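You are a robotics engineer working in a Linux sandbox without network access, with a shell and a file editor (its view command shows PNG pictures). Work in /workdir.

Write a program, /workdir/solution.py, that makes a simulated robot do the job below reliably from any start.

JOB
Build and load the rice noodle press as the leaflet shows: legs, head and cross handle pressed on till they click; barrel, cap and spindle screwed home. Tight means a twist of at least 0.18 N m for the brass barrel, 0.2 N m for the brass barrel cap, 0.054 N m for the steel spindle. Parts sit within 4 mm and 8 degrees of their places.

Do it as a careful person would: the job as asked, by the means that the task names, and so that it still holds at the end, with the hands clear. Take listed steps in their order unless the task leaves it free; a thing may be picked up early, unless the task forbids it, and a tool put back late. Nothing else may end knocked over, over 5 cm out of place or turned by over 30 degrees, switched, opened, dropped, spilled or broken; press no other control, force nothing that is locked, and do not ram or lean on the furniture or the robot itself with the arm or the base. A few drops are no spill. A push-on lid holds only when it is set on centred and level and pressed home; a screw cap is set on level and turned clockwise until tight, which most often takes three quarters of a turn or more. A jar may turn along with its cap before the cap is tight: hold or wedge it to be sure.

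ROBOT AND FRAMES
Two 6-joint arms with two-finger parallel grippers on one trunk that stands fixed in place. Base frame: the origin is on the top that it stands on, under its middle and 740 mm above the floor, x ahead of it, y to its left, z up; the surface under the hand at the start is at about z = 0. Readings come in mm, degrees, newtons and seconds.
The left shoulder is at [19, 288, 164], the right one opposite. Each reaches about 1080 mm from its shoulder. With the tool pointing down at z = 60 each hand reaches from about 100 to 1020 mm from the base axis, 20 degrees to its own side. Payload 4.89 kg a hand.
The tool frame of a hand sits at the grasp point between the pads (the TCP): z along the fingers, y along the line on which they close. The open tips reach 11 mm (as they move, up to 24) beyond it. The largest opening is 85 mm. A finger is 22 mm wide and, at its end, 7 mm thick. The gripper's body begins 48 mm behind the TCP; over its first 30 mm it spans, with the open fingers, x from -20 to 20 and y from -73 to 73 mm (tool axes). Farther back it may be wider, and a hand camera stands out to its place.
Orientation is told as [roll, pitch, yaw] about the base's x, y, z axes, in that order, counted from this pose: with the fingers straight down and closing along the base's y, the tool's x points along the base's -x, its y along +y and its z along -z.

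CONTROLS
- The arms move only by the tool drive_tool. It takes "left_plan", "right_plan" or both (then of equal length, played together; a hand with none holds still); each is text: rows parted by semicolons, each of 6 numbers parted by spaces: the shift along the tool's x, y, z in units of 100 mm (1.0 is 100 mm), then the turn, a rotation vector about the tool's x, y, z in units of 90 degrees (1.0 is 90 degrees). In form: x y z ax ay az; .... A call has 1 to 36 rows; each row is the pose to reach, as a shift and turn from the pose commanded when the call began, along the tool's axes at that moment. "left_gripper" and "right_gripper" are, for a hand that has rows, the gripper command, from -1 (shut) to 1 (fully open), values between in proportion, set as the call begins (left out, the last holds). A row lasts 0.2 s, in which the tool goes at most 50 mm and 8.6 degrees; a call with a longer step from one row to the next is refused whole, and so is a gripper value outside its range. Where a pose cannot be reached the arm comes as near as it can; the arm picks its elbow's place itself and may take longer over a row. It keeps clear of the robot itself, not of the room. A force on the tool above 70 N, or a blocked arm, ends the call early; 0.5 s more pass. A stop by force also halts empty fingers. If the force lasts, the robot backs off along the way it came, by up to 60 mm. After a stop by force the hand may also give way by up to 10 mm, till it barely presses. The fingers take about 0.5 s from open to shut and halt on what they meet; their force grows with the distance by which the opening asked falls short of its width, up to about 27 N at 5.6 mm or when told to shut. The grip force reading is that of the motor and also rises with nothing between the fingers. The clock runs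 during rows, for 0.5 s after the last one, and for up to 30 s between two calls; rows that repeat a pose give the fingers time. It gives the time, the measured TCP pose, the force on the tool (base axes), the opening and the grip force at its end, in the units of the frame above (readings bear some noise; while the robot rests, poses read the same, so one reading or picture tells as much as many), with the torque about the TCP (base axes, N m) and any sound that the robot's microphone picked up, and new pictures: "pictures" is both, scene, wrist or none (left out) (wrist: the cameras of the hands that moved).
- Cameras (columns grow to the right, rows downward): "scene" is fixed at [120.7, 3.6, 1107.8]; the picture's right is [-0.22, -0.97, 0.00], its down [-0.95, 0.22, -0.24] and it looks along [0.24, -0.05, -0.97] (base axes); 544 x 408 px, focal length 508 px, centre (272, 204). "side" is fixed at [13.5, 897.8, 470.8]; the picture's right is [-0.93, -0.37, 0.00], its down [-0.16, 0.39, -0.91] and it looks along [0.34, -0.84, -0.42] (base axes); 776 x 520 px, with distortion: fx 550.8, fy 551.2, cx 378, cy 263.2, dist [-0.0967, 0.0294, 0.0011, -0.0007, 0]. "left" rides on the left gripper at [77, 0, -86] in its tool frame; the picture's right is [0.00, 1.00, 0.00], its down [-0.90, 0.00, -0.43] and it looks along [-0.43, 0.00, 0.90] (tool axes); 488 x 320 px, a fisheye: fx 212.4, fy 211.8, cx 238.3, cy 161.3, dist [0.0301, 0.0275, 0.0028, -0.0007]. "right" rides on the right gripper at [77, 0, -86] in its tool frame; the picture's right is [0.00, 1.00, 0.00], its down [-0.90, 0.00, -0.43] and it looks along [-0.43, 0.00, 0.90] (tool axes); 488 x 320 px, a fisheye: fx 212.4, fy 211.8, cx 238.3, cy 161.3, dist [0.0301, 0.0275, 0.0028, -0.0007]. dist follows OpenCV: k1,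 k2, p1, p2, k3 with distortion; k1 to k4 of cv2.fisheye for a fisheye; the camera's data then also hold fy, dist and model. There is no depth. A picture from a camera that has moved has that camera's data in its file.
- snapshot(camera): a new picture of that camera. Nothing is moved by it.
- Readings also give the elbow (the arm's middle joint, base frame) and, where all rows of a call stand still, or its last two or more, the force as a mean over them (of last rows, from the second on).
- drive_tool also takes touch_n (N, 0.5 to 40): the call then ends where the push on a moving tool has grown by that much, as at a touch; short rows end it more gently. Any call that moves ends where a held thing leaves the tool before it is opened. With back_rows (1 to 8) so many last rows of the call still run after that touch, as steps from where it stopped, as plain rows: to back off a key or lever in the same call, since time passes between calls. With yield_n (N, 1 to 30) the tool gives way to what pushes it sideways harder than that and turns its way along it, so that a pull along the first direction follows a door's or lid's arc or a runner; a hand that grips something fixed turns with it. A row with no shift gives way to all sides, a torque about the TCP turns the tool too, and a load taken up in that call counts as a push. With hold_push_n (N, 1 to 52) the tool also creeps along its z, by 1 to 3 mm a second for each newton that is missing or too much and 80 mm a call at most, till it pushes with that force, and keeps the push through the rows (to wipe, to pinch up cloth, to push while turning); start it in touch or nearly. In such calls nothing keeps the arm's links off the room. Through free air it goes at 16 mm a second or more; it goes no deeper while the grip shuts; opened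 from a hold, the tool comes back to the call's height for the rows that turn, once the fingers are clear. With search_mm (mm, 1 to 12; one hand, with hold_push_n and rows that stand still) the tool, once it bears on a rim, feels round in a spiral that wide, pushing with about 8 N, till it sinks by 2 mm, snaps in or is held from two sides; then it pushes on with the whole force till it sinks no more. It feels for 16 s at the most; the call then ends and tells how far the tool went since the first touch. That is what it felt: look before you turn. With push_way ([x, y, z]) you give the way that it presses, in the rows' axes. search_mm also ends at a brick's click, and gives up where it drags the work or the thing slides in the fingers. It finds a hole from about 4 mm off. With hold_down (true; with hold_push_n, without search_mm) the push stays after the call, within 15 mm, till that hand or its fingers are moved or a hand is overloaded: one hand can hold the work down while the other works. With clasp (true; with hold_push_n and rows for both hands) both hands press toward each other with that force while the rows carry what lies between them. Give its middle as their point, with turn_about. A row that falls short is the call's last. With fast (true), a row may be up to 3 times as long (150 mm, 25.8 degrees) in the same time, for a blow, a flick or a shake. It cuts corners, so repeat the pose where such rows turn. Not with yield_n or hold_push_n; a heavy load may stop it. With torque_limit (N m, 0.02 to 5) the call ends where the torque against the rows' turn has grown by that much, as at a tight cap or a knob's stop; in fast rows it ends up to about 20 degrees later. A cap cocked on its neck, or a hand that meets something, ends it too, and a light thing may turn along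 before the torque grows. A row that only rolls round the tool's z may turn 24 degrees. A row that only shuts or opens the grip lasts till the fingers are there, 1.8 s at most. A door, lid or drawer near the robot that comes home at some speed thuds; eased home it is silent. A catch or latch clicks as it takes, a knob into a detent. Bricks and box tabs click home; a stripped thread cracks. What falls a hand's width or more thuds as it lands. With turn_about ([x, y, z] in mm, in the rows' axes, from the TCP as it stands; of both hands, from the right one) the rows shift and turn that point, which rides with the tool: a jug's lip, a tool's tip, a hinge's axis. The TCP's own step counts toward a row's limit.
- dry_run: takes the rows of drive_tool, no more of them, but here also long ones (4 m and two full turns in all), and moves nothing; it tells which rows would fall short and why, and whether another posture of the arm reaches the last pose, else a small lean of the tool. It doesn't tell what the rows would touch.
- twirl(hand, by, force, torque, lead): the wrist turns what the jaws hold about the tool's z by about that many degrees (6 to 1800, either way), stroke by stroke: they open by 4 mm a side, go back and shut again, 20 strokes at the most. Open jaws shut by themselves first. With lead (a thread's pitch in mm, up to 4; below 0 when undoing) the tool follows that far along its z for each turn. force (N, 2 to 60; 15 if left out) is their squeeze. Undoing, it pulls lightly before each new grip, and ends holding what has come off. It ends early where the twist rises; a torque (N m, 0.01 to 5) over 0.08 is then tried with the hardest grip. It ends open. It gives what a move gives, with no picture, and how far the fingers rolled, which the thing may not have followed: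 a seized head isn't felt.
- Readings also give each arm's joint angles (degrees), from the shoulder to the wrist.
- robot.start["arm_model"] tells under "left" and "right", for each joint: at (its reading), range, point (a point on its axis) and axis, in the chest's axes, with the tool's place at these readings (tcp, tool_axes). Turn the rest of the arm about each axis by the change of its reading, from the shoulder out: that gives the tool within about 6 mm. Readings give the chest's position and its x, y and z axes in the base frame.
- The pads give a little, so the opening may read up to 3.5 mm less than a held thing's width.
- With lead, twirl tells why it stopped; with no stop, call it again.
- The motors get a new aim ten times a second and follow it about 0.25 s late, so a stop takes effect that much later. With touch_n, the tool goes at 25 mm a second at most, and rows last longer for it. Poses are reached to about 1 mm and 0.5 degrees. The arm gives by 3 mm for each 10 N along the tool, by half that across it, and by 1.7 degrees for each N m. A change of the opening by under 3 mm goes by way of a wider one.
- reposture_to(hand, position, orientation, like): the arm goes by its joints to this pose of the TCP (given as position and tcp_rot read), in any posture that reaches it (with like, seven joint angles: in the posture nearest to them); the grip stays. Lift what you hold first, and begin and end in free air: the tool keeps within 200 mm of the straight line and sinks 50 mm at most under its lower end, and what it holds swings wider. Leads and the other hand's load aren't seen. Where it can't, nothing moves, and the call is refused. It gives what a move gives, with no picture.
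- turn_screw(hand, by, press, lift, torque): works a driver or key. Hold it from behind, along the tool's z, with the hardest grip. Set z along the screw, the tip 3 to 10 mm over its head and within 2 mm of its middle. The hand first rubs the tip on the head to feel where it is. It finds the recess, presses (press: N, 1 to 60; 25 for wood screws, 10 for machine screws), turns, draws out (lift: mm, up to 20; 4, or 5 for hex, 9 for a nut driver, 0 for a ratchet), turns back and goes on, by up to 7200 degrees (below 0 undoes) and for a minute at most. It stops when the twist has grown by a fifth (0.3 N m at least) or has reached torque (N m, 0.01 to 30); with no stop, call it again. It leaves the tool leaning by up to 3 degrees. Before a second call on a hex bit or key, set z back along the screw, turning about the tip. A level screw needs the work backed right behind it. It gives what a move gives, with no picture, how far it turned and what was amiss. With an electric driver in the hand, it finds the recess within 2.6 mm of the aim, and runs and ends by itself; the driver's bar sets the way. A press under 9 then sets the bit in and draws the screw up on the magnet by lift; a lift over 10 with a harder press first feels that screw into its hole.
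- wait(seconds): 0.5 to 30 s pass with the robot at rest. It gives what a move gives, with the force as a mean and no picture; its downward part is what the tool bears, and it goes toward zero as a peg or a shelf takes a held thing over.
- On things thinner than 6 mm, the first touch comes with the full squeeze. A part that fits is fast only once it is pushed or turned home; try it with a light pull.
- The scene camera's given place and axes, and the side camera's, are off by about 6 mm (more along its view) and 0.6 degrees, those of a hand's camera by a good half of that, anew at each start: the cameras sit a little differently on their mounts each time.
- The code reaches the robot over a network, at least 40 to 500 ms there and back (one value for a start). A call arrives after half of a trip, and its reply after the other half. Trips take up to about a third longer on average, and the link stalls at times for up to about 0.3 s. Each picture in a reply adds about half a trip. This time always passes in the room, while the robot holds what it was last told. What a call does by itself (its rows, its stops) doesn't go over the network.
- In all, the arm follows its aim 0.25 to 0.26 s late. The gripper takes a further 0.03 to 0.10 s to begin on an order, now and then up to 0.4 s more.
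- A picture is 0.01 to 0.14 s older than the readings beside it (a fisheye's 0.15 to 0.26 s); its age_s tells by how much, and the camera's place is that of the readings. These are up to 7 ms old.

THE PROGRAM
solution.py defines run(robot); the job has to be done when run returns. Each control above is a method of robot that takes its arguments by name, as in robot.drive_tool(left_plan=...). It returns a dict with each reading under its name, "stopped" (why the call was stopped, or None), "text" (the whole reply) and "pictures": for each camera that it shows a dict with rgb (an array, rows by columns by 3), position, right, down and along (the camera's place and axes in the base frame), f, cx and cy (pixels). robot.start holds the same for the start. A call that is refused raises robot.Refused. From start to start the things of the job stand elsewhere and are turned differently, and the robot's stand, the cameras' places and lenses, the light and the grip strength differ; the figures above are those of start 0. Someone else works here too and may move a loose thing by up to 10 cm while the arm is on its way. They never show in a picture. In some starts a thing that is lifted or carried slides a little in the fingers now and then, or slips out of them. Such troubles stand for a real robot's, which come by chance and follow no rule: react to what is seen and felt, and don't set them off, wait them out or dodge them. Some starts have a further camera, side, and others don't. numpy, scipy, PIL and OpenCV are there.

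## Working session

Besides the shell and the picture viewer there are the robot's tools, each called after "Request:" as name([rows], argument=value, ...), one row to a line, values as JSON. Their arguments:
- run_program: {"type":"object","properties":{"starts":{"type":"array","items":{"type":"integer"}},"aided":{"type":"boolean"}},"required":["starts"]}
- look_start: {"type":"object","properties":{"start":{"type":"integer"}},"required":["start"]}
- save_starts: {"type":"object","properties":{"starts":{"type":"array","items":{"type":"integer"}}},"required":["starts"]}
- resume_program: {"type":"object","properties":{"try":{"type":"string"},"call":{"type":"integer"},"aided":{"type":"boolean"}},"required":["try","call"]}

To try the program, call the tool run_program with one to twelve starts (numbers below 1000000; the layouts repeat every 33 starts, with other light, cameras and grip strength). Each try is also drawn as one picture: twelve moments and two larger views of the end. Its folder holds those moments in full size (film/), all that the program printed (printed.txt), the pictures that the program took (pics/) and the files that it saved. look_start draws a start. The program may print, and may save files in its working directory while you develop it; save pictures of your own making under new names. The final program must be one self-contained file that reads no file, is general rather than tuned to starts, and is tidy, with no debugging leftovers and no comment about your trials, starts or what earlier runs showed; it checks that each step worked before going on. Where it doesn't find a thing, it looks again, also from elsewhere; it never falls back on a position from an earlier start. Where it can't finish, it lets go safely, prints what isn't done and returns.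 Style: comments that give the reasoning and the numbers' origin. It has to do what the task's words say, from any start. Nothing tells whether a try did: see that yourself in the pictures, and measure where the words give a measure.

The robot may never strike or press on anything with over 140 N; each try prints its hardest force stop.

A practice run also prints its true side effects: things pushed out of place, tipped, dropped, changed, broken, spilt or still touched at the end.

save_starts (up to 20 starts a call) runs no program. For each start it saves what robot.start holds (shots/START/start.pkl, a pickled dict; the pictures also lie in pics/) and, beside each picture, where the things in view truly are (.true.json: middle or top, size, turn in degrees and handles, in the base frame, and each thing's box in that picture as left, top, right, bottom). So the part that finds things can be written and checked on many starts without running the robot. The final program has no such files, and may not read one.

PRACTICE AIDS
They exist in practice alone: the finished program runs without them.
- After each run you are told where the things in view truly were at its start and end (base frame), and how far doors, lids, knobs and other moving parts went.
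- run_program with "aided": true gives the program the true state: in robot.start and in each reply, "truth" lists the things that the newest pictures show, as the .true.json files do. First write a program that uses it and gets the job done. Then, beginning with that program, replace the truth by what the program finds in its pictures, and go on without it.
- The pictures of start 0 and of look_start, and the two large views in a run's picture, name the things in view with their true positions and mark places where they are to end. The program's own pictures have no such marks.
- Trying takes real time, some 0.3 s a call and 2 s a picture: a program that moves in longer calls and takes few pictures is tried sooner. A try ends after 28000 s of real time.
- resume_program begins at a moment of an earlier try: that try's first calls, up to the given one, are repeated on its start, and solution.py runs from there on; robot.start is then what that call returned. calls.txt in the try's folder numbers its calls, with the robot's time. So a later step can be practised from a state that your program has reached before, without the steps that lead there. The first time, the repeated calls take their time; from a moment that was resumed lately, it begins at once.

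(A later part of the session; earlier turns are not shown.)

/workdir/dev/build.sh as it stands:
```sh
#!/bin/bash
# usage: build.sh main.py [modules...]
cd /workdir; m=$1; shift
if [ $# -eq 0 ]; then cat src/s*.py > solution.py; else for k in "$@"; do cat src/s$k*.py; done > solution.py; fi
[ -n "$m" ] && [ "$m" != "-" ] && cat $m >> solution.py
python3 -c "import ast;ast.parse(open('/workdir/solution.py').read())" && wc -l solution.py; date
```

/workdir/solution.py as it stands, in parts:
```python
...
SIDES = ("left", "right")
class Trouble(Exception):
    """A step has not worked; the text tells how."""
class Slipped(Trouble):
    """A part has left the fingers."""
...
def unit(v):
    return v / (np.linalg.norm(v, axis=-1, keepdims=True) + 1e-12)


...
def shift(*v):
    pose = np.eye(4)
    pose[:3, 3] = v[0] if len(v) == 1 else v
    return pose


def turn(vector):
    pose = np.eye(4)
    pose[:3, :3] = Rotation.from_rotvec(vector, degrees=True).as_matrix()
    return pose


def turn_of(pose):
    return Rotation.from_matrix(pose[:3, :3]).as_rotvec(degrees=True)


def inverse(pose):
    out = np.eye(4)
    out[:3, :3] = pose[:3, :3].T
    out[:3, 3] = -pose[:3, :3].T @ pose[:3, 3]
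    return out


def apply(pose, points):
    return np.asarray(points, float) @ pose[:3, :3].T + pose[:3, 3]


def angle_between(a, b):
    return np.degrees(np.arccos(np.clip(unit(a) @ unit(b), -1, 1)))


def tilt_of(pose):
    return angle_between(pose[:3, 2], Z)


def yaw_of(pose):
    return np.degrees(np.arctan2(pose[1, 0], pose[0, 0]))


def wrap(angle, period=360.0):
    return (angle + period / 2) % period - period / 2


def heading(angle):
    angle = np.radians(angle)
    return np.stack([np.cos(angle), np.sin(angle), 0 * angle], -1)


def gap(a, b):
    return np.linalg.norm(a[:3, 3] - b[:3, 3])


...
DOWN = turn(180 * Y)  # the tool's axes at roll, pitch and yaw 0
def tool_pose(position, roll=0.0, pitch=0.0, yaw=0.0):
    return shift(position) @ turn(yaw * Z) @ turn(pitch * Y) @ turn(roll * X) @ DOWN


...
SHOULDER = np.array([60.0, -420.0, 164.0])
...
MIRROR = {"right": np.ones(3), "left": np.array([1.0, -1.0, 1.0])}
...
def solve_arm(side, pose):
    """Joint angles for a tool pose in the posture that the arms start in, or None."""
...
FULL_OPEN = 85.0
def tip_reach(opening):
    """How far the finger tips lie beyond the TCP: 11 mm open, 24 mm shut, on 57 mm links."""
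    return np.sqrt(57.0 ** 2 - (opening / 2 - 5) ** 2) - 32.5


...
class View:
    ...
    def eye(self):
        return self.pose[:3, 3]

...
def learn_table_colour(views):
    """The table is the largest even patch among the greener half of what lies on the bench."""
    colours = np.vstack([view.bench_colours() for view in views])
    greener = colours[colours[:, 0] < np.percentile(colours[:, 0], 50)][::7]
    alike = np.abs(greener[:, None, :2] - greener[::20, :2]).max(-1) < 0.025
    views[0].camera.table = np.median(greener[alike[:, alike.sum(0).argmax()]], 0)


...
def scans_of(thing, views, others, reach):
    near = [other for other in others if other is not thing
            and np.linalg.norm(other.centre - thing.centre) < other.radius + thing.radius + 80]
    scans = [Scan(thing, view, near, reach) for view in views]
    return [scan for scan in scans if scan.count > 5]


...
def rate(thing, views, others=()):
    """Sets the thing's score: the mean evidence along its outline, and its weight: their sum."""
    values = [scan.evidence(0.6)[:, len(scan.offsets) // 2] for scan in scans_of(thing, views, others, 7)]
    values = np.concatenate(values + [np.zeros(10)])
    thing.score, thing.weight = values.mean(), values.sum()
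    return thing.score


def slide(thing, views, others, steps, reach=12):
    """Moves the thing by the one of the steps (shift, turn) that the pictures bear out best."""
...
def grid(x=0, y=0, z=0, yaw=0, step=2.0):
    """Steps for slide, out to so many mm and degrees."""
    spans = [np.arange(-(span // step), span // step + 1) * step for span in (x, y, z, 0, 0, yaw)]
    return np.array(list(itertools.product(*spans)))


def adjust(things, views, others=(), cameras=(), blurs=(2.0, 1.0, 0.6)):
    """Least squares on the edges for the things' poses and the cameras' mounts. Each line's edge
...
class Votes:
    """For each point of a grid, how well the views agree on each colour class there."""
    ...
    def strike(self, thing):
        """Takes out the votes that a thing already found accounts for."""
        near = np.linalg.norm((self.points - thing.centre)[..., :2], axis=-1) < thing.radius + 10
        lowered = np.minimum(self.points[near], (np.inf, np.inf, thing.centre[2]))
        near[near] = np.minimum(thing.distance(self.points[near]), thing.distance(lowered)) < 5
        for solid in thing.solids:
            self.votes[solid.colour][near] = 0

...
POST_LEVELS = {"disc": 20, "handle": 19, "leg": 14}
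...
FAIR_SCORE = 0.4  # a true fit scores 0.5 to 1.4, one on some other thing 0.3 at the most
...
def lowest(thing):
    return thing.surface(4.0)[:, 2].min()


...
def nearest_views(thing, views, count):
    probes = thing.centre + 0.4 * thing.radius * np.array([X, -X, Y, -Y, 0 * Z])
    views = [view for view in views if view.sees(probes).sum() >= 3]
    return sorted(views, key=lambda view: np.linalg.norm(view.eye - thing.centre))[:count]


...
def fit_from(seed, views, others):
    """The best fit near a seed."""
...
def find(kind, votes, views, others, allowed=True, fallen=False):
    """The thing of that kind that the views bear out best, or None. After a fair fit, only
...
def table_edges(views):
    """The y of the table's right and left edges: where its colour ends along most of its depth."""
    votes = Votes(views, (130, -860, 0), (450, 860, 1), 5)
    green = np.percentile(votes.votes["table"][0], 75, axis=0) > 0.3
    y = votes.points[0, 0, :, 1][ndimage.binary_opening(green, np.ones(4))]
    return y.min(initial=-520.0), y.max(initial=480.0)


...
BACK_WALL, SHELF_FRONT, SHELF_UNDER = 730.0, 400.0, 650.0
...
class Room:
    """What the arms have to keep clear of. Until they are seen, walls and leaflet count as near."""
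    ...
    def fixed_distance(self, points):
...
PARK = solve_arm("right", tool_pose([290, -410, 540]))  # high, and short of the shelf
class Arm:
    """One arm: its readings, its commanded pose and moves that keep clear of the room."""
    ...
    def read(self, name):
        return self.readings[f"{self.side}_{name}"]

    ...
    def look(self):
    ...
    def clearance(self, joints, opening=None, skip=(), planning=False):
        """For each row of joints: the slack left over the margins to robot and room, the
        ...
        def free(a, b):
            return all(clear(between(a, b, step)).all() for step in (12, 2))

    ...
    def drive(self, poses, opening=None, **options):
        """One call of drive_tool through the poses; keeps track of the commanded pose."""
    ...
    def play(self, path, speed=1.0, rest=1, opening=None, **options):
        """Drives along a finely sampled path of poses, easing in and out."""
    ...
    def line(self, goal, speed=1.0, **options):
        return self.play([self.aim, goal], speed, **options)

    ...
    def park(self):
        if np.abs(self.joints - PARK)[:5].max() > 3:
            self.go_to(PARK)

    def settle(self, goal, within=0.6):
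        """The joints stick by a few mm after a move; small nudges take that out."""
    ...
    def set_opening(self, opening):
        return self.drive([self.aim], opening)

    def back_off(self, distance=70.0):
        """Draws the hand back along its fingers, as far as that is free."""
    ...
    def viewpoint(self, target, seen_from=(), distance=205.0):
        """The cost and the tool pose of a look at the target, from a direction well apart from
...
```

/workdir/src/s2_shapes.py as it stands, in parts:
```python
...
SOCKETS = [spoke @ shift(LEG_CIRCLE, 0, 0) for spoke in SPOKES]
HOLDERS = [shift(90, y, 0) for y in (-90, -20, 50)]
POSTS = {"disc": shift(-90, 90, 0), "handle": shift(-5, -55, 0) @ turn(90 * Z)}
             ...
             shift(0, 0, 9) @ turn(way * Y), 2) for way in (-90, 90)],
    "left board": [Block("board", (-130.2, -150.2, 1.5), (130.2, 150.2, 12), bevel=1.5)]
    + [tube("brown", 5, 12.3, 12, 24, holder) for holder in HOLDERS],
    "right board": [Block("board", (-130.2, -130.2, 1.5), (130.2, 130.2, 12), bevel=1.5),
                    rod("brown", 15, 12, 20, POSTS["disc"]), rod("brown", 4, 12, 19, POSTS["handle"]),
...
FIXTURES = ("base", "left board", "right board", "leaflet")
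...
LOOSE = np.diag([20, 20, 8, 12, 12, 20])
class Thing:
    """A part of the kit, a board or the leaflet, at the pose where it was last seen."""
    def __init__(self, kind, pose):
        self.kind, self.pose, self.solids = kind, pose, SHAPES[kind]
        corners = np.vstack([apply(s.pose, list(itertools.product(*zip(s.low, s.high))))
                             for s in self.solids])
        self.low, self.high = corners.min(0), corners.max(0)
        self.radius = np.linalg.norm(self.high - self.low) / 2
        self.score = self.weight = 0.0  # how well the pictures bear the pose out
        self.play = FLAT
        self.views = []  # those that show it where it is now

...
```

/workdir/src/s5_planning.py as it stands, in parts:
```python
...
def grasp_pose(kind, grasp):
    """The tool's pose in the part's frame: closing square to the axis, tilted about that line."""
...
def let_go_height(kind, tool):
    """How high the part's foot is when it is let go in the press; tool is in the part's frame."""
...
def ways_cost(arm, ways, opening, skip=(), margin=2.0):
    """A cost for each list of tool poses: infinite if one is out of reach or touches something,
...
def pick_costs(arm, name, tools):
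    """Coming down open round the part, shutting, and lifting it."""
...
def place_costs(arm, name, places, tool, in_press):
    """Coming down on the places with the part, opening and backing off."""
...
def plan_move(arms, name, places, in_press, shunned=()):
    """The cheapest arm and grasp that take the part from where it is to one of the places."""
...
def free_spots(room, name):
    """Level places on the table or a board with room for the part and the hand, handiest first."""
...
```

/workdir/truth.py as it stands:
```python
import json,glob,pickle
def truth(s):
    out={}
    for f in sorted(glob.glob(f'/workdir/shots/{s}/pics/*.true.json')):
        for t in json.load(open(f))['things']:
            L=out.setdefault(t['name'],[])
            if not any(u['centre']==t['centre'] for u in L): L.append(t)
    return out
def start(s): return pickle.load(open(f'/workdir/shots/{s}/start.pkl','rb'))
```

```bash
cd /workdir
cp /tmp/p.py dev/plan_test.py
cat > src/s6_job.py <<'E'


# ---------------------------------------------------------------------------------- the bench

# Tool place, pitch and yaw for the right hand's first look round; the left hand's are mirrored.
# The last two turn the camera about, which shows up the error of its mount.
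SURVEY = [((440, -370, 260), 5, 0), ((370, -375, 220), 30, 0), ((350, -250, 220), 30, 0),
          ((420, -220, 250), 0, 0), ((350, -110, 220), 30, 0), ((400, -60, 250), 0, 0),
          ((330, -60, 160), -10, -70), ((330, -60, 160), 10, 130)]
LEGS = ("leg 1", "leg 2", "leg 3")
LEAFLET_ORDER = (*LEGS, "dish", "head", "disc", "barrel", "dough", "piston", "cap", "spindle", "handle")


def kind_of(name):
    return "leg" if name in LEGS else name


class Bench:
    """Keeps track of where things are, by looking with the hands' cameras."""

    def __init__(self, robot):
        self.room, self.readings = Room(), dict(robot.start, clicked=0)
        self.things = self.room.things
        self.arms = [Arm(robot, side, self.room, self.readings) for side in SIDES]
        self.arms[0].other, self.arms[1].other = self.arms[::-1]
        self.built = {}  # the parts in the press, with their poses on the base
        self.doubted, self.fallen = set(), set()

    def others(self, name):
        return [thing for other, thing in self.things.items() if other != name]

    def sweep(self, offset=0 * Z):
        views = []
        for arm in self.arms[::-1]:
            for place, pitch, yaw in SURVEY:
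                mirror = MIRROR[arm.side]
                pose = tool_pose((place + offset) * mirror, 0, pitch, yaw * mirror[1])
                joints = solve_arm(arm.side, pose)
                if joints is None:
                    continue
                slack, things, _ = arm.clearance(joints, FULL_OPEN, planning=True)
                if slack[0] > 0 and things[0] > 25:
                    arm.travel(pose, None if arm.load else FULL_OPEN)
                    views.append(arm.look())
        return views

    def votes(self, views, centre=400 * X, reach=900.0):
        """Votes over the table round a centre, and at which of their places a thing can be."""
        low = np.maximum(centre - reach, (30, self.room.right_edge, 0))
        high = np.minimum(centre + reach, (BACK_WALL, self.room.left_edge + 80, 0))
        votes = Votes(views, (*low[:2], 3), (*high[:2], 76), 4)
        x, y, _ = np.moveaxis(votes.points[0], -1, 0)
        return votes, (self.room.fixed_distance(votes.points[1]) > 5) & (y < self.room.left_edge + 10) \
            & (np.hypot(x - SHOULDER[0], abs(y) + SHOULDER[1]) > 80)

    def survey(self):
        views = self.sweep()
        for arm in self.arms:
            learn_table_colour([view for view in views if view.camera is arm.camera])
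        self.room.right_edge, self.room.left_edge = table_edges(views)
        leaflet = find("leaflet", Votes(views, (400, -480, 10), (760, 480, 270), 12), views, [])
        if leaflet:
            self.things["leaflet"] = leaflet
        votes, allowed = self.votes(views)
        y = votes.points[0, ..., 1]
        for name, side in (("base", True), ("left board", y > 0), ("right board", y < 0)):
            self.take_note(name, find(name, votes, views, self.others(name), allowed & side), votes)
        fixtures = [thing for thing in self.things.values() if thing.kind != "leaflet"]
        adjust(fixtures, views, cameras=[arm.camera for arm in self.arms], blurs=(4, 2, 1, 0.6))
        votes, allowed = self.votes(views)
        for thing in fixtures:
            votes.strike(thing)
        posts = [(name, "left board", holder) for name, holder in zip(LEGS, HOLDERS)]
        for name, board, post in posts + [(name, "right board", post) for name, post in POSTS.items()]:
            if board in self.things:
                level = shift(0, 0, POST_LEVELS[kind_of(name)])
                thing = Thing(kind_of(name), self.things[board].pose @ post @ level)
                thing.views, near = list(views), nearest_views(thing, views, 4)
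                adjust([thing], near, self.others(name))
                if rate(thing, near, self.others(name)) > FAIR_SCORE:
                    self.take_note(name, thing, votes)
        # Large and distinct parts first, so that their votes don't mislead the search for the rest.
        for name in ("head", "dish", "barrel", "cap", "disc", "handle", "piston", "dough", "spindle", *LEGS):
            if name not in self.things:
                thing = find(kind_of(name), votes, views, self.others(name), allowed)
                self.take_note(name, thing, votes)

    def take_note(self, name, thing, votes=None):
        if thing is None:
            self.doubted.add(name)
            return
        self.doubted.discard(name)
        if name == "base" and "base" in self.things:  # keep the sockets' numbers
            change = yaw_of(inverse(self.things["base"].pose) @ thing.pose)
            thing.pose = thing.pose @ turn((wrap(change, 120) - change) * Z)
        self.things[name] = thing
        if name == "base":
            for part, place in self.built.items():
                self.things[part].pose = thing.pose @ place
        if votes is not None:
            votes.strike(thing)

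    def look_at(self, target, views=(), distance=205.0):
        """A new view of the target from another direction than these views have, in a list."""
        seen_from = [unit(target - view.eye) for view in views]
        arms = [arm for arm in self.arms if arm.load] or self.arms
        choices = [(*arm.viewpoint(target, seen_from, distance), arm) for arm in arms]
        _, pose, arm = min(choices, key=lambda choice: choice[0])
        if pose is None:
            return []
        arm.travel(pose, None if arm.load else FULL_OPEN)
        return [arm.look()]

    def search(self, name):
        """Looks for a thing round its last place, from several sides; then all over the bench."""
        views, old = [], self.things.get(name)
        for attempt in range(0 if old else 2, 4):
            if attempt < 2:
                centre, reach = np.r_[old.centre[:2], 20], 130 + old.radius + 60 * attempt
                for _ in range(2):
                    views += self.look_at(centre, views, 230 + 40 * attempt + old.radius / 2)
            else:
                centre, reach = 400 * X, 900
                views += self.sweep((attempt - 2) * np.array([40, -50, 30]))
            if not views:
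                continue
            others = [thing for other, thing in self.things.items() if other not in self.doubted | {name}]
            votes, allowed = self.votes(views, centre, reach)
            for other in others:
                if other.kind not in FIXTURES:
                    votes.strike(other)
            thing = find(kind_of(name), votes, views, others, allowed, name in self.fallen)
            if thing is not None:
                return self.take_note(name, thing)
        raise Trouble(f"the {name} is nowhere to be seen")

    def clear_doubts(self):
        for name in sorted(self.doubted, key=lambda name: (name not in FIXTURES, name)):
            self.search(name)

    def inspect(self, name):
        """Two near views from different sides tell how a leaning or lying part really lies."""
        thing, views = self.things[name], []
        for _ in range(2):
            views += self.look_at(thing.centre, views)
        if views:
            votes, allowed = self.votes(views, thing.centre, thing.radius + 30)
            fits = [fit_from(thing, views, self.others(name)),
                    find(thing.kind, votes, views, self.others(name), allowed, name in self.fallen)]
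            fits = [fit for fit in fits if fit is not None and fit.score > FAIR_SCORE]
            self.take_note(name, max(fits, key=lambda fit: fit.weight, default=None))
            self.things[name].inspected = True

    def as_seen(self, name, view):
        """The thing as this view alone places it, within a few mm of where it was; or None if
        too little of it would show."""
        thing, others = self.things[name], self.others(name)
        scans = scans_of(thing, [view], others, 2)
        if not scans or scans[0].count < 25 or scans[0].share < (0.25 if thing.kind in FIXTURES else 0.45):
            return None
        trial = Thing(thing.kind, thing.pose)
        slide(trial, [view], others, grid(6, 6, 0, 2))
        adjust([trial], [view], others, blurs=(1.5, 0.7))
        rate(trial, [view], others)
        return trial

    def confirm(self, name, view):
        """Refines a thing's pose with a new view, or comes to doubt it."""
        thing, trial = self.things[name], self.as_seen(name, view)
        if trial is None:
            return
        if trial.score < 0.75 * FAIR_SCORE:
            self.doubted.add(name)
            return
        trial.views, trial.inspected = [view], thing.inspected
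        if gap(trial.pose, thing.pose) < 2.5:  # it hasn't moved, so the older views still hold
            trial.views += thing.views
            trial.play = thing.play
            near = [view] + nearest_views(trial, thing.views, 2)
            adjust([trial], near, self.others(name), blurs=(1.0, 0.6))
        elif thing.play is LOOSE:
            trial.play, trial.inspected = LOOSE, False
        self.take_note(name, trial)

    def check_neighbours(self, name, view):
        """Anything near enough to have been moved into the hand's way has to be where it was."""
        thing = self.things[name]
        for other, neighbour in list(self.things.items()):
            apart = np.linalg.norm(neighbour.centre - thing.centre) - neighbour.radius - thing.radius
            if other not in (name, "leaflet", *self.built) and apart < 130:
                trial = self.as_seen(other, view)
                if trial is not None and trial.score < 0.4 * FAIR_SCORE:
                    self.doubted.add(other)

    def fit_load(self, arm, view):
        """Measures how the part sits in the fingers. The pads centre it between them; along
        them it may be off a little, or by more if it has slid."""
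        thing, others = self.things[arm.load], self.others(arm.load)
        closing, axis = arm.pose[:3, 1], thing.pose[:3, 2]
        pivot = apply(arm.pose, (0, 0, tip_reach(arm.opening) - 6))
        axes = np.array([unit(np.cross(closing, axis)), closing, axis])
        moves = np.block([[axes, np.zeros((3, 3))],
                          [np.radians(np.cross(axes, thing.centre - pivot)), axes]]).T
        spin = 1.0 * (thing.kind in ("head", "handle", "dish"))
        fits = []
        for spreads in ((1, 0.3, 0.5, 0.4, 1.5, 2 * spin), (4, 0.3, 5, 0.4, 8, 3 * spin)):
            trial = Thing(thing.kind, thing.pose)
            trial.play = moves * spreads
            if thing.kind == "dish":  # pinched at its wall, it may also nod
                trial.play[:, 3] *= 8
            if fits:
                steps = itertools.product(range(-6, 7, 2), [0], range(-12, 7, 2), [0], range(-12, 13, 3), [0])
                slide(trial, [view], others, np.array(list(steps)) @ moves.T)
            adjust([trial], [view], others)
            rate(trial, [view], others)
            fits.append(trial)
        firm, slid = fits
        best = slid if slid.score > max(FAIR_SCORE, 1.15 * firm.score) else firm
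        thing.pose, thing.score = best.pose, best.score
        arm.hold = inverse(arm.pose) @ best.pose

    def mate_offset(self, name, view):
        """How far the part that takes this one stands off the middle of the base."""
        mate = PARTS[kind_of(name)].mate
        if mate == "base":
            return 0 * Z
        trial = Thing(mate, self.things[mate].pose)
        trial.play = np.diag([1.5, 1.5, 0, 0, 0, 0])
        adjust([trial], [view], self.others(mate))
        return (trial.pose - self.things[mate].pose)[:3, 3]


# ---------------------------------------------------------------------------------- the job

STROKE = 160.0


class Job(Bench):
    def seats(self, name):
        """The poses on the base that the part may take."""
        part = PARTS[kind_of(name)]
        # The leaflet shows the handle square to the line from the middle to one leg.
        frame = SOCKETS[LEGS.index(name)] if name in LEGS else turn(90 * Z * (name == "handle"))
        return [frame @ shift(0, 0, part.seat) @ turn(yaw * Z) for yaw in range(0, 360, part.symmetry)]

    def plan(self, name, shunned):
        """A move into the press; failing that, to a free spot where the part is handier.
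        Returns the plan and whether it leads into the press."""
        thing = self.things[name]
        ends = [thing.pose]
        if thing.kind in ("leg", "dough", "piston", "disc"):  # these are alike at both ends
            ends = [end for end in (thing.pose, thing.pose @ shift(0, 0, thing.high[2]) @ turn(180 * X))
                    if end[2, 2] > -0.5]

        def cheapest(places, in_press):
            plans = []
            for thing.pose in ends:
                plans.append(plan_move(self.arms, name, places(), in_press, shunned))
            k = np.argmin([plan.cost for plan in plans])
            thing.pose = ends[k]
            return plans[k]

        plan = cheapest(lambda: [self.things["base"].pose @ seat for seat in self.seats(name)], True)
        if plan.arm:
            return plan, True
        for upright, spot in itertools.product((True, False), free_spots(self.room, name)[:12:4]):
            def places():
                pose = np.eye(4) if upright else shift(-thing.centre) @ thing.pose
                rest = shift(spot - lowest(Thing(thing.kind, pose)) * Z)
                return [rest @ turn(yaw * Z) @ pose for yaw in range(0, 360, 15 if upright else 30)]
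            plan = cheapest(places, False)
            if plan.arm:
                return plan, False
        raise Trouble(f"the {name} can't be grasped where it is")

    def take(self, name):
        """Picks the part up and returns the plan that it is held for."""
        shunned, kind = [], kind_of(name)
        width = PARTS[kind].width
        for _ in range(10):
            self.clear_doubts()
            if self.things[name].play is LOOSE and not self.things[name].inspected:
                self.inspect(name)
                continue
            plan, in_press = self.plan(name, shunned)
            arm, grasp = plan.arm, grasp_pose(kind, plan.grasp)
            planned = self.things[name].pose @ grasp
            try:
                arm.travel(planned @ shift(0, 0, -HOVER), width + GAPE)
            except Trouble:
                shunned.append((arm.side, plan.grasp.tilt))
                continue
            view = arm.look()
            self.confirm(name, view)
            self.check_neighbours(name, view)
            tool = self.things[name].pose @ grasp
            if self.doubted or gap(tool, planned) > 8 or np.isinf(pick_costs(arm, name, [tool])[0]):
                continue
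            if self.grip(arm, tool, width):
                arm.load, arm.hold = name, inverse(grasp)
                self.things[name].views = []
                arm.line(shift(0, 0, 25) @ arm.aim, 0.2, rest=0)
                arm.line(shift(0, 0, 65) @ arm.aim, 0.5)
                self.check_hold(arm)
                return plan, in_press
            arm.set_opening(width + GAPE)
            arm.back_off()
            shunned.append((arm.side, plan.grasp.tilt))
            self.doubted.add(name)
        raise Trouble(f"the {name} could not be picked up")

    def grip(self, arm, tool, width):
        """Comes down round a part, feeling for anything in the way, and shuts the fingers."""
        arm.line(tool @ shift(0, 0, -HOVER + 15), 0.5, rest=0)
        if not arm.line(tool, 0.15, touch_n=6)["arrived"]:
            return False
        arm.settle(tool)
        arm.set_opening(0)
        return self.holds(arm, width)

    def holds(self, arm, width):
        # Empty fingers read 0.2 mm, the dish's wall 4; the pads give by up to 3.5 mm.
        return abs(arm.opening - width) < 3.5 if width else 1.2 < arm.opening < 8

    def check_hold(self, arm):
        if not self.holds(arm, PARTS[kind_of(arm.load)].width):
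            raise Slipped(f"the {arm.load} has slipped out of the fingers")

    def let_go(self, arm):
        width, arm.load = PARTS[kind_of(arm.load)].width, None
        arm.set_opening(width + (GAPE if width == 0 else 10))
        arm.back_off()

    def bring(self, arm, name, seat):
        """Carries the part to just over its mate; returns the tool's pose with the part seated."""
        part = PARTS[kind_of(name)]
        for _ in range(4):
            self.clear_doubts()
            planned = self.things["base"].pose @ seat
            arm.travel(shift(0, 0, part.rim - part.seat + 45) @ planned @ inverse(arm.hold))
            self.check_hold(arm)
            view = arm.look()
            self.fit_load(arm, view)
            self.confirm("base", view)
            if not self.doubted and gap(self.things["base"].pose @ seat, planned) < 8:
                seated = shift(self.mate_offset(name, view)) @ self.things["base"].pose @ seat @ inverse(arm.hold)
                near = shift(0, 0, part.rim - part.seat + 5) @ seated
                arm.line(shift(0, 0, 12) @ near, 0.3, rest=0)
                if arm.line(near, 0.1, touch_n=4)["arrived"]:
                    arm.settle(near, 0.45)
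                return seated
        raise Trouble("the press is not where it was seen")

    def lower(self, arm, seated, depth, touch):
        """Lowers the part toward a height over its seat until it touches. If that is on the rim,
        it feels for the hole. Returns the height that it has reached."""
        def height():
            return arm.pose[2, 3] - seated[2, 3]

        reply = arm.line(shift(0, 0, depth - 3 - height()) @ arm.aim, 0.06, touch_n=touch)
        if height() > depth + 2.5 and not reply["snapped"]:
            down = arm.aim[:3, :3].T @ -Z
            reply = arm.drive([arm.aim] * 3, hold_push_n=max(touch, 9), search_mm=3.5,
                              push_way=[round(float(v), 4) for v in down])
        self.check_hold(arm)
        return 0.0 if reply["snapped"] else height()

    def put_in(self, name):
        """One go at bringing a part from the bench into its place. Returns whether it is there."""
        plan, in_press = self.take(name)
        arm, kind = plan.arm, kind_of(name)
        if not in_press:
            return self.set_aside(arm, name, plan.place)
        seat = inverse(self.things["base"].pose) @ plan.place
        seat = min(self.seats(name), key=lambda pose: np.linalg.norm(turn_of(inverse(pose) @ seat)))
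        for _ in range(3):
            seated = self.bring(arm, name, seat)
            depth = let_go_height(kind, inverse(arm.hold)) - PARTS[kind].seat
            if self.lower(arm, seated, depth, 12 if kind in CLICKERS else 4) < depth + 3:
                break
            arm.line(shift(0, 0, 30) @ arm.aim, 0.2)
        else:
            return self.set_aside(arm, name)
        if kind in THREADS:
            self.screw_home(arm, name)
        else:
            self.let_go(arm)
        return self.check_seated(name, seat)

    def set_aside(self, arm, name, place=None):
        """Puts the held part down on a free spot."""
        tool = inverse(arm.hold)
        if place is None:
            places = [shift(spot) @ turn(yaw * Z) for spot in free_spots(self.room, name)[:24:4]
                      for yaw in range(0, 360, 30)]
            costs = place_costs(arm, name, places, tool, False)
            if not np.isfinite(costs).any():
                raise Trouble(f"there is no room to put the {name} down")
            place = places[costs.argmin()]
        arm.travel(shift(0, 0, 60) @ place @ tool)
        self.check_hold(arm)
        self.fit_load(arm, arm.look())
        arm.line(shift(0, 0, 15) @ place @ inverse(arm.hold), 0.3)
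        arm.line(shift(0, 0, -22) @ arm.aim, 0.06, touch_n=3)
        self.let_go(arm)
        self.doubted.add(name)
        return False

    def check_seated(self, name, seat):
        """Looks whether the part that was just let go sits in its place."""
        last = self.things[name].pose
        place, others = self.things["base"].pose @ seat, self.others(name)
        thing = self.things[name] = Thing(kind_of(name), place)
        views = [arm.look() for arm in self.arms if np.abs(arm.joints - PARK)[:5].max() > 3]
        for _ in range(2):
            trial = Thing(thing.kind, place)
            trial.play = np.diag([1, 1, 2, 2, 2, 2.0])
            adjust([trial], views, others)
            if rate(trial, views, others) > 0.75 * FAIR_SCORE and gap(trial.pose, place) < 3.5 \
                    and tilt_of(trial.pose) < 6:
                self.built[name] = seat
                return True
            views += self.look_at(thing.centre, views)
        return self.lost_at_press(name, last, views)

    def lost_at_press(self, name, last, views):
        self.built[name] = inverse(self.things["base"].pose) @ self.things[name].pose
        return True

    def screwing_pose(self, arm, name, axis):
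        """The arm and the tool's pose, on the seated part, from which a whole stroke is free."""
        part, choices = PARTS[name], []
        for other in self.arms:
            starts = [axis @ grasp_pose(name, Grasp(part.holds[0], azimuth, 0, 0))
                      for azimuth in range(0, 360, 15)]
            ways = [[shift(0, 0, 60) @ start] + [start @ turn(a * Z) for a in np.linspace(0, STROKE + 20, 7)]
                    for start in starts]
            costs = ways_cost(other, ways, part.width + 10, (name,)) + 30 * (other is not arm)
            choices.append((costs.min(), other, starts[costs.argmin()]))
        cost, arm, start = min(choices, key=lambda choice: choice[0])
        if np.isinf(cost):
            raise Trouble(f"there is no room to turn the {name}")
        return arm, start

    def screw_home(self, arm, name):
        """Starts the thread as the part is held, then turns it stroke by stroke until tight."""
        part, thread = PARTS[name], THREADS[name]
        pose = self.things[name].pose
        axis, turned = shift(*pose[:2, 3], part.seat), 0.0
        rows = [pose @ turn(-angle * Z) @ inverse(pose) @ arm.aim
                for angle in np.linspace(0, FIRST_STROKE, 13)[1:]]
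        if np.isfinite(ways_cost(arm, [[arm.aim, *rows[2::3]]], part.width, (name,), 0)[0]):
            down = [round(float(v), 4) for v in arm.aim[:3, :3].T @ -Z]
            arm.drive(rows, hold_push_n=4, push_way=down)
            turned = FIRST_STROKE
        turner, start = self.screwing_pose(arm, name, axis)
        coaxial = turner is arm and angle_between(arm.aim[:3, 2], -Z) < 4
        if coaxial:
            arm.load = None
        else:
            self.let_go(arm)
        arm, travel = turner, 360 * (thread.start - part.seat) / thread.pitch
        while turned < 1.6 * travel:
            begin = shift(0, 0, max(0, travel - turned) * thread.pitch / 360) @ start
            if coaxial:
                arm.set_opening(part.width + 9)
                back = yaw_of(inverse(begin) @ arm.aim) % 360
                back -= 360 * (back > 90 and abs(arm.joints[5] - solve_arm(arm.side, begin)[5]) < back - 90)
                angles = np.linspace(back, 0, int(abs(back) / 22) + 2)
                arm.line(begin @ turn(back * Z), 0.3, rest=0)
                for rest in np.array_split(angles[1:], 1 + int(abs(back) / 165)):
                    arm.drive([begin @ turn(angle * Z) for angle in rest])
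                arm.settle(begin)
                arm.set_opening(0)
                held = self.holds(arm, part.width)
            else:
                arm.travel(begin @ shift(0, 0, -HOVER), part.width + GAPE)
                held, coaxial = self.grip(arm, begin, part.width), True
            if not held:
                break
            # The stop comes 0.25 s late, so the strokes that may meet the end go slowly.
            step = 20 if turned + STROKE < travel - 120 else 8
            reply = arm.drive([arm.aim @ turn(angle * Z) for angle in np.arange(step, STROKE + 1, step)],
                              hold_push_n=4, torque_limit=thread.twist + 0.03)
            turned += wrap(yaw_of(inverse(begin) @ arm.pose) - 90) + 90
            if reply["stopped"] or arm.read("torque")[2] > thread.twist:
                arm.drive([arm.aim @ turn(angle * Z) for angle in (5, 10, 15, 15, 15, 15)])
                if arm.read("torque")[2] > thread.twist:
                    break
                turned += 15
        arm.load, arm.hold = name, inverse(arm.pose) @ axis
        self.let_go(arm)

    def press(self, point, opening):
        """Presses down on a point with the finger tips."""
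        choices = []
        for arm in self.arms:
            for lean in (0, 12, 24, 36) if opening == 0 else (0,):
                tools = [shift(point) @ turn(lean * heading(way)) @ turn(yaw * Z) @ DOWN
                         @ shift(0, 0, -tip_reach(opening))
                         for way in range(0, 360, 30 if lean else 360) for yaw in range(0, 360, 30)]
                ways = [[shift(0, 0, 4 + lean / 4) @ tool, shift(0, 0, 15) @ tool @ shift(0, 0, -35)]
                        for tool in tools]
                costs = ways_cost(arm, ways, opening) + lean
                for k in np.flatnonzero(np.isfinite(costs)):
                    far = np.abs(solve_arm(arm.side, tools[k]) - arm.joints).max()
                    choices.append((costs[k] + far / 4, arm, ways[k]))
                if np.isfinite(costs).any():
                    break
        if not choices:
            return
        _, arm, (near, away) = min(choices, key=lambda choice: choice[0])
        arm.travel(away, opening)
        arm.line(near, 0.3)
        arm.line(shift(0, 0, -16) @ near, 0.06, touch_n=10)
        arm.line(away, 0.3)

    def press_joints(self, thorough=False):
        """A slight push from the side undoes the clicked joints, so they are pressed on again until
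        as many have snapped as there are. A thorough round has to pass without any sound."""
        wanted = sum(kind_of(name) in CLICKERS for name in self.built)
        top = [name for name in self.built if name not in SUNK][-1]
        spots = [(name, 0) for name in LEGS[::-1] if name in self.built]
        if top not in (*LEGS, "dish"):  # on the two rings, the tips stand on either side
            spots.insert(0, (top, {"head": 49, "barrel": 40, "cap": 9}.get(top, 0)))
        for _ in range(4):
            quiet = True
            for name, opening in spots:
                before = self.readings["clicked"]
                if before >= wanted and not thorough:
                    return True
                self.press(apply(self.things[name].pose, self.things[name].high * Z), opening)
                quiet &= self.readings["clicked"] == before
            if quiet:
                break
        return self.readings["clicked"] >= wanted

    def recover(self):
        """After a slip: opens the hand and marks the part to be looked for."""
        for arm in self.arms:
            if arm.load:
                name, arm.load = arm.load, None
                self.doubted.add(name)
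                self.fallen.add(name)
                thing = self.things[name]
                thing.pose = shift(0, 0, -lowest(thing)) @ thing.pose
                arm.aim = arm.pose
                arm.line(shift(0, 0, 30) @ arm.aim, 0.4)

    def build(self):
        self.survey()
        for name in LEAFLET_ORDER:
            for _ in range(8):
                try:
                    if self.put_in(name):
                        break
                except Slipped:
                    self.recover()
            else:
                raise Trouble(f"the {name} would not go into its place")
            self.press_joints(name == "handle")


def run(robot):
    job = Job(robot)
    try:
        job.build()
    except Trouble as trouble:
        print("not done:", trouble)
    for arm in job.arms:
        arm.park()
E
sed -i 's/        self.views = \[\]  # those that show it where it is now/&\n        self.inspected = False/' src/s2_shapes.py
cat > dev/main_dev.py <<'E'


# ---- dev wrapper: logging only
import time as _time, pickle as _pickle, traceback as _tb
np.set_printoptions(precision=1,suppress=True,linewidth=170,legacy='1.25')
_SKIP=('clock','left_','right_','chest','left joints','right joints','taken','stops so far')
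_NAME={'noodle press base':'base','noodle dish':'dish','pierced brass disc':'disc','rice dough roll':'dough','wooden piston':'piston','steel leg':'leg','three-armed press head':'head','brass barrel':'barrel','brass barrel cap':'cap','steel spindle':'spindle','cross handle':'handle','noodle press leaflet':'leaflet','press barrel board':'right board','press frame board':'left board'}
_G={'truth':[],'views':[],'n':0,'clock':0}
def _log(*a):
    with open('log.txt','a') as f: f.write(' '.join(str(x) for x in a)+'\n')
def _note(*a):
    t=f'[{_G["n"]}|{_G["clock"]:.0f}] '+' '.join(str(x) for x in a); _log('*',t)
    with open('notes.txt','a') as f: f.write(t+'\n')
class _Logged:
    def __init__(s,robot): s.r=robot; s.start=robot.start; s.Refused=robot.Refused
    def __getattr__(s,name):
        def f(**a):
            _G['n']+=1
            short={k:(f'{v.count(";")+1}r[{" ".join("%.3g"%float(x) for x in v.split(";")[-1].split())}]' if k.endswith('_plan') else v) for k,v in a.items()}
            try: r=getattr(s.r,name)(**a)
            except Exception as e: _note('REFUSED',name,short,e); raise
            _G['clock']=r.get('clock') or _G['clock']
            if name=='snapshot': _G['truth']=r.get('truth') or []
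            extra=[l[:150] for l in r.get('text','').split('\n') if not l.startswith(_SKIP)]
            x=[x for x in SIDES if x+'_plan' in a]
            _log(f'#{_G["n"]} t={r.get("clock")}',name[:5],' '.join(f'{k}={v}' for k,v in short.items()),*[f'| {r[x+"_position"]} {r[x+"_tcp_rot"]} F{r[x+"_contact_force"]} T{r[x+"_torque"][2]} w{r[x+"_grip_width"]}' for x in x],extra or '')
            bad=[l for l in extra if any(w in l for w in('leant','blocked','out of reach','left the tool','thud','crack','above'))]
            if bad: _note('!!',bad)
            return r
        return f
def _err(th):
    c=[t for t in _G['truth'] if _NAME.get(t['name'])==th.kind]
    if not c: return ''
    def cen(t): return np.array(t['centre'])-(18*heading(t['yaw']+90) if th.kind=='head' else 0)
    t=min(c,key=lambda t:np.linalg.norm(cen(t)-th.centre)); return f'err{th.centre-cen(t)} tilt {tilt_of(th.pose):.0f}/{t["tilt"]}'
def _wrap(cls,name,after=None,before=None):
    old=getattr(cls,name)
    def new(s,*a,**k):
        b=before(s,*a,**k) if before else None
        r=old(s,*a,**k)
        if after: after(s,r,b,*a,**k)
        return r
    setattr(cls,name,new)
def _look(s,v,b):
    v.n=_G['n']; rec=dict(n=_G['n'],side=s.side,pic=dict(v.picture),tool=s.pose,opening=s.opening,depth=v.robot_depth.astype(np.float16),error=s.camera.error,table=s.camera.table,truth=_G['truth'],things={n:(t.kind,t.pose) for n,t in s.room.things.items()},load=s.load,hold=s.hold)
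    with open('views.pkl','ab') as f: _pickle.dump(rec,f)
_wrap(Arm,'look',_look)
_wrap(Bench,'survey',lambda s,r,b:_note('survey',s.room.right_edge,s.room.left_edge,'doubted',s.doubted,[np.r_[a.camera.error[:3,3],turn_of(a.camera.error)] for a in s.arms],'; '.join(f'{n} {t.centre.round()} {t.score:.2f}'+(f' t{tilt_of(t.pose):.0f}' if t.play is LOOSE else '') for n,t in s.things.items())))
_wrap(Bench,'search',lambda s,r,b,n:_note('found',n,s.things[n].centre,'%.2f'%s.things[n].score,'tilt %.0f'%tilt_of(s.things[n].pose),_err(s.things[n])),lambda s,n:_note('SEARCH',n))
_wrap(Bench,'inspect',lambda s,r,b,n:_note('inspect',n,'%.2f'%s.things[n].score,'tilt %.0f'%tilt_of(s.things[n].pose),_err(s.things[n])))
_wrap(Bench,'as_seen',lambda s,r,b,n,v:r is not None and (_note if r.score<.35 else _log)('  as_seen',n,'%.2f'%r.score,'moved %.1f'%gap(r.pose,s.things[n].pose),_err(s.things[n])))
_wrap(Bench,'confirm',lambda s,r,b,n,v:_note('confirm',n,'%.2f'%s.things[n].score,'moved %.1f'%gap(b,s.things[n].pose),_err(s.things[n])),lambda s,n,v:s.things[n].pose)
_wrap(Bench,'fit_load',lambda s,r,b,a,v:_note('load','%.2f'%s.things[a.load].score,'d',(a.hold-b)[:3,3],turn_of(a.hold@inverse(b)),_err(s.things[a.load])),lambda s,a,v:a.hold)
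_wrap(Bench,'mate_offset',lambda s,r,b,n,v:r.any() and _note('mate',r[:2]))
_wrap(Job,'plan',lambda s,r,b,n,sh:_note('PLAN',n,r[0].arm.side,tuple(r[0].grasp),'%.0f'%r[0].cost,'' if r[1] else 'STAGE'))
_wrap(Job,'grip',lambda s,r,b,a,t,w:r or _note('GRIP FAILED',a.opening,(inverse(t)@a.pose)[:3,3]))
_wrap(Job,'lower',lambda s,r,b,a,se,d,t:_note('lower',f'want {d:.1f} got {r:.1f} calls {_G["n"]-b} xy',(a.pose-se)[:2,3],'clicked',s.readings['clicked']),lambda *a:_G['n'])
_wrap(Job,'check_seated',lambda s,r,b,n,se:_note('seated',n,r,_err(s.things[n]),'clicked',s.readings['clicked']))
_wrap(Job,'lost_at_press',None,lambda s,n,*a:_note('NOT SEEN SEATED',n))
_wrap(Job,'press',lambda s,r,b,p,o:_note('press',p.round(),b,'->',s.readings['clicked']),lambda s,*a:s.readings['clicked'])
_wrap(Job,'recover',None,lambda s:_note('SLIP',[(a.load,a.pose[:3,3]) for a in s.arms if a.load]))
_wrap(Job,'screw_home',lambda s,r,b,a,n:_note('screwed',n,'calls',_G['n']-b,'clicked',s.readings['clicked']),lambda *a:_G['n'])
_run=run
def run(robot):
    t0=_time.time()
    try: _run(_Logged(robot))
    except Exception: _note('CRASH',_tb.format_exc()[-1500:]); print('CRASH')
    _note('END real %.0f cpu %.0f'%(_time.time()-t0,_time.process_time()))
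E
dev/build.sh dev/main_dev.py && python3 -m pyflakes solution.py 2>/dev/null | head
```

```text
1914 solution.py
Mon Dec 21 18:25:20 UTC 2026
```

Request:
run_program(starts=[0,27], aided=true)

```text
start 0: the program ran to its end; ended at 0 s after 0 calls; force stops 0; side effects: none; picture: runs/027_start0/film.png
truly, at the start (base frame, mm): noodle press base middle [320.0, 9.0, 11.0], turned -93.0 degrees; noodle dish middle [230.0, 188.0, 21.0], turned -143.0 degrees; pierced brass disc middle [238.0, -150.0, 23.0], turned -90.0 degrees; rice dough roll middle [428.0, -364.0, 29.0], turned -73.0 degrees; wooden piston middle [168.0, -163.0, 13.0], turned 173.0 degrees; steel leg middle [413.0, 332.0, 50.0], turned -89.0 degrees; steel leg middle [414.0, 262.0, 50.0], turned -89.0 degrees; steel leg middle [414.0, 192.0, 50.0], turned -89.0 degrees; three-armed press head middle [270.0, 386.0, 24.0], turned -118.0 degrees; brass barrel middle [422.0, -219.0, 46.0], turned 165.0 degrees; brass barrel cap middle [246.0, -234.0, 23.0], turned -135.0 degrees; steel spindle middle [393.0, -126.0, 44.0], turned 117.0 degrees; cross handle middle [323.0, -295.0, 27.0], turned -90.0 degrees; noodle press leaflet middle [601.0, 89.0, 133.0], turned -92.0 degrees; press barrel board middle [328.0, -240.0, 17.0], turned -90.0 degrees; press frame board middle [323.0, 282.0, 12.0], turned -89.0 degrees
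truly, at the end (base frame, mm): noodle press base middle [320.0, 9.0, 11.0], turned -93.0 degrees; noodle dish middle [230.0, 188.0, 21.0], turned -143.0 degrees; pierced brass disc middle [238.0, -150.0, 23.0], turned -90.0 degrees; rice dough roll middle [428.0, -364.0, 29.0], turned -73.0 degrees; wooden piston middle [168.0, -163.0, 13.0], turned 173.0 degrees; steel leg middle [413.0, 332.0, 50.0], turned -89.0 degrees; steel leg middle [414.0, 262.0, 50.0], turned -89.0 degrees; steel leg middle [414.0, 192.0, 50.0], turned -89.0 degrees; three-armed press head middle [270.0, 386.0, 24.0], turned -118.0 degrees; brass barrel middle [422.0, -219.0, 46.0], turned 165.0 degrees; brass barrel cap middle [246.0, -234.0, 23.0], turned -135.0 degrees; steel spindle middle [393.0, -126.0, 44.0], turned 117.0 degrees; cross handle middle [323.0, -295.0, 27.0], turned -90.0 degrees; noodle press leaflet middle [601.0, 89.0, 133.0], turned -92.0 degrees; press barrel board middle [328.0, -240.0, 17.0], turned -90.0 degrees; press frame board middle [323.0, 282.0, 12.0], turned -89.0 degrees
not done: the left arm finds no free way
CRASH

start 27: the program ran to its end; ended at 0 s after 0 calls; force stops 0; side effects: none; picture: runs/027_start27/film.png
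truly, at the start (base frame, mm): noodle press base middle [283.0, 37.0, 11.0], turned -90.0 degrees; noodle dish middle [275.0, 219.0, 21.0], turned -111.0 degrees; pierced brass disc middle [238.0, -150.0, 23.0], turned -90.0 degrees; rice dough roll middle [324.0, -148.0, 29.0], turned -49.0 degrees; wooden piston middle [271.0, -233.0, 25.0], turned -110.0 degrees; steel leg middle [394.0, 369.0, 50.0], turned -85.0 degrees; steel leg middle [400.0, 299.0, 50.0], turned -85.0 degrees; steel leg middle [406.0, 229.0, 50.0], turned -85.0 degrees; three-armed press head middle [319.0, 487.0, 20.0], turned -20.0 degrees; brass barrel middle [435.0, -203.0, 46.0], turned 127.0 degrees; brass barrel cap middle [510.0, -293.0, 11.0], turned 58.0 degrees; steel spindle middle [172.0, -311.0, 32.0], turned 40.0 degrees; cross handle middle [323.0, -295.0, 27.0], turned -90.0 degrees; noodle press leaflet middle [608.0, 82.0, 133.0], turned -88.0 degrees; press barrel board middle [328.0, -240.0, 17.0], turned -90.0 degrees; press frame board middle [309.0, 311.0, 12.0], turned -85.0 degrees
truly, at the end (base frame, mm): noodle press base middle [283.0, 37.0, 11.0], turned -90.0 degrees; noodle dish middle [275.0, 219.0, 21.0], turned -111.0 degrees; pierced brass disc middle [238.0, -150.0, 23.0], turned -90.0 degrees; rice dough roll middle [324.0, -148.0, 29.0], turned -49.0 degrees; wooden piston middle [271.0, -233.0, 25.0], turned -110.0 degrees; steel leg middle [394.0, 369.0, 50.0], turned -85.0 degrees; steel leg middle [400.0, 299.0, 50.0], turned -85.0 degrees; steel leg middle [406.0, 229.0, 50.0], turned -85.0 degrees; three-armed press head middle [319.0, 487.0, 20.0], turned -20.0 degrees; brass barrel middle [435.0, -203.0, 46.0], turned 127.0 degrees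; brass barrel cap middle [510.0, -293.0, 11.0], turned 58.0 degrees; steel spindle middle [172.0, -311.0, 32.0], turned 40.0 degrees; cross handle middle [323.0, -295.0, 27.0], turned -90.0 degrees; noodle press leaflet middle [608.0, 82.0, 133.0], turned -88.0 degrees; press barrel board middle [328.0, -240.0, 17.0], turned -90.0 degrees; press frame board middle [309.0, 311.0, 12.0], turned -85.0 degrees
not done: the left arm finds no free way
CRASH
```

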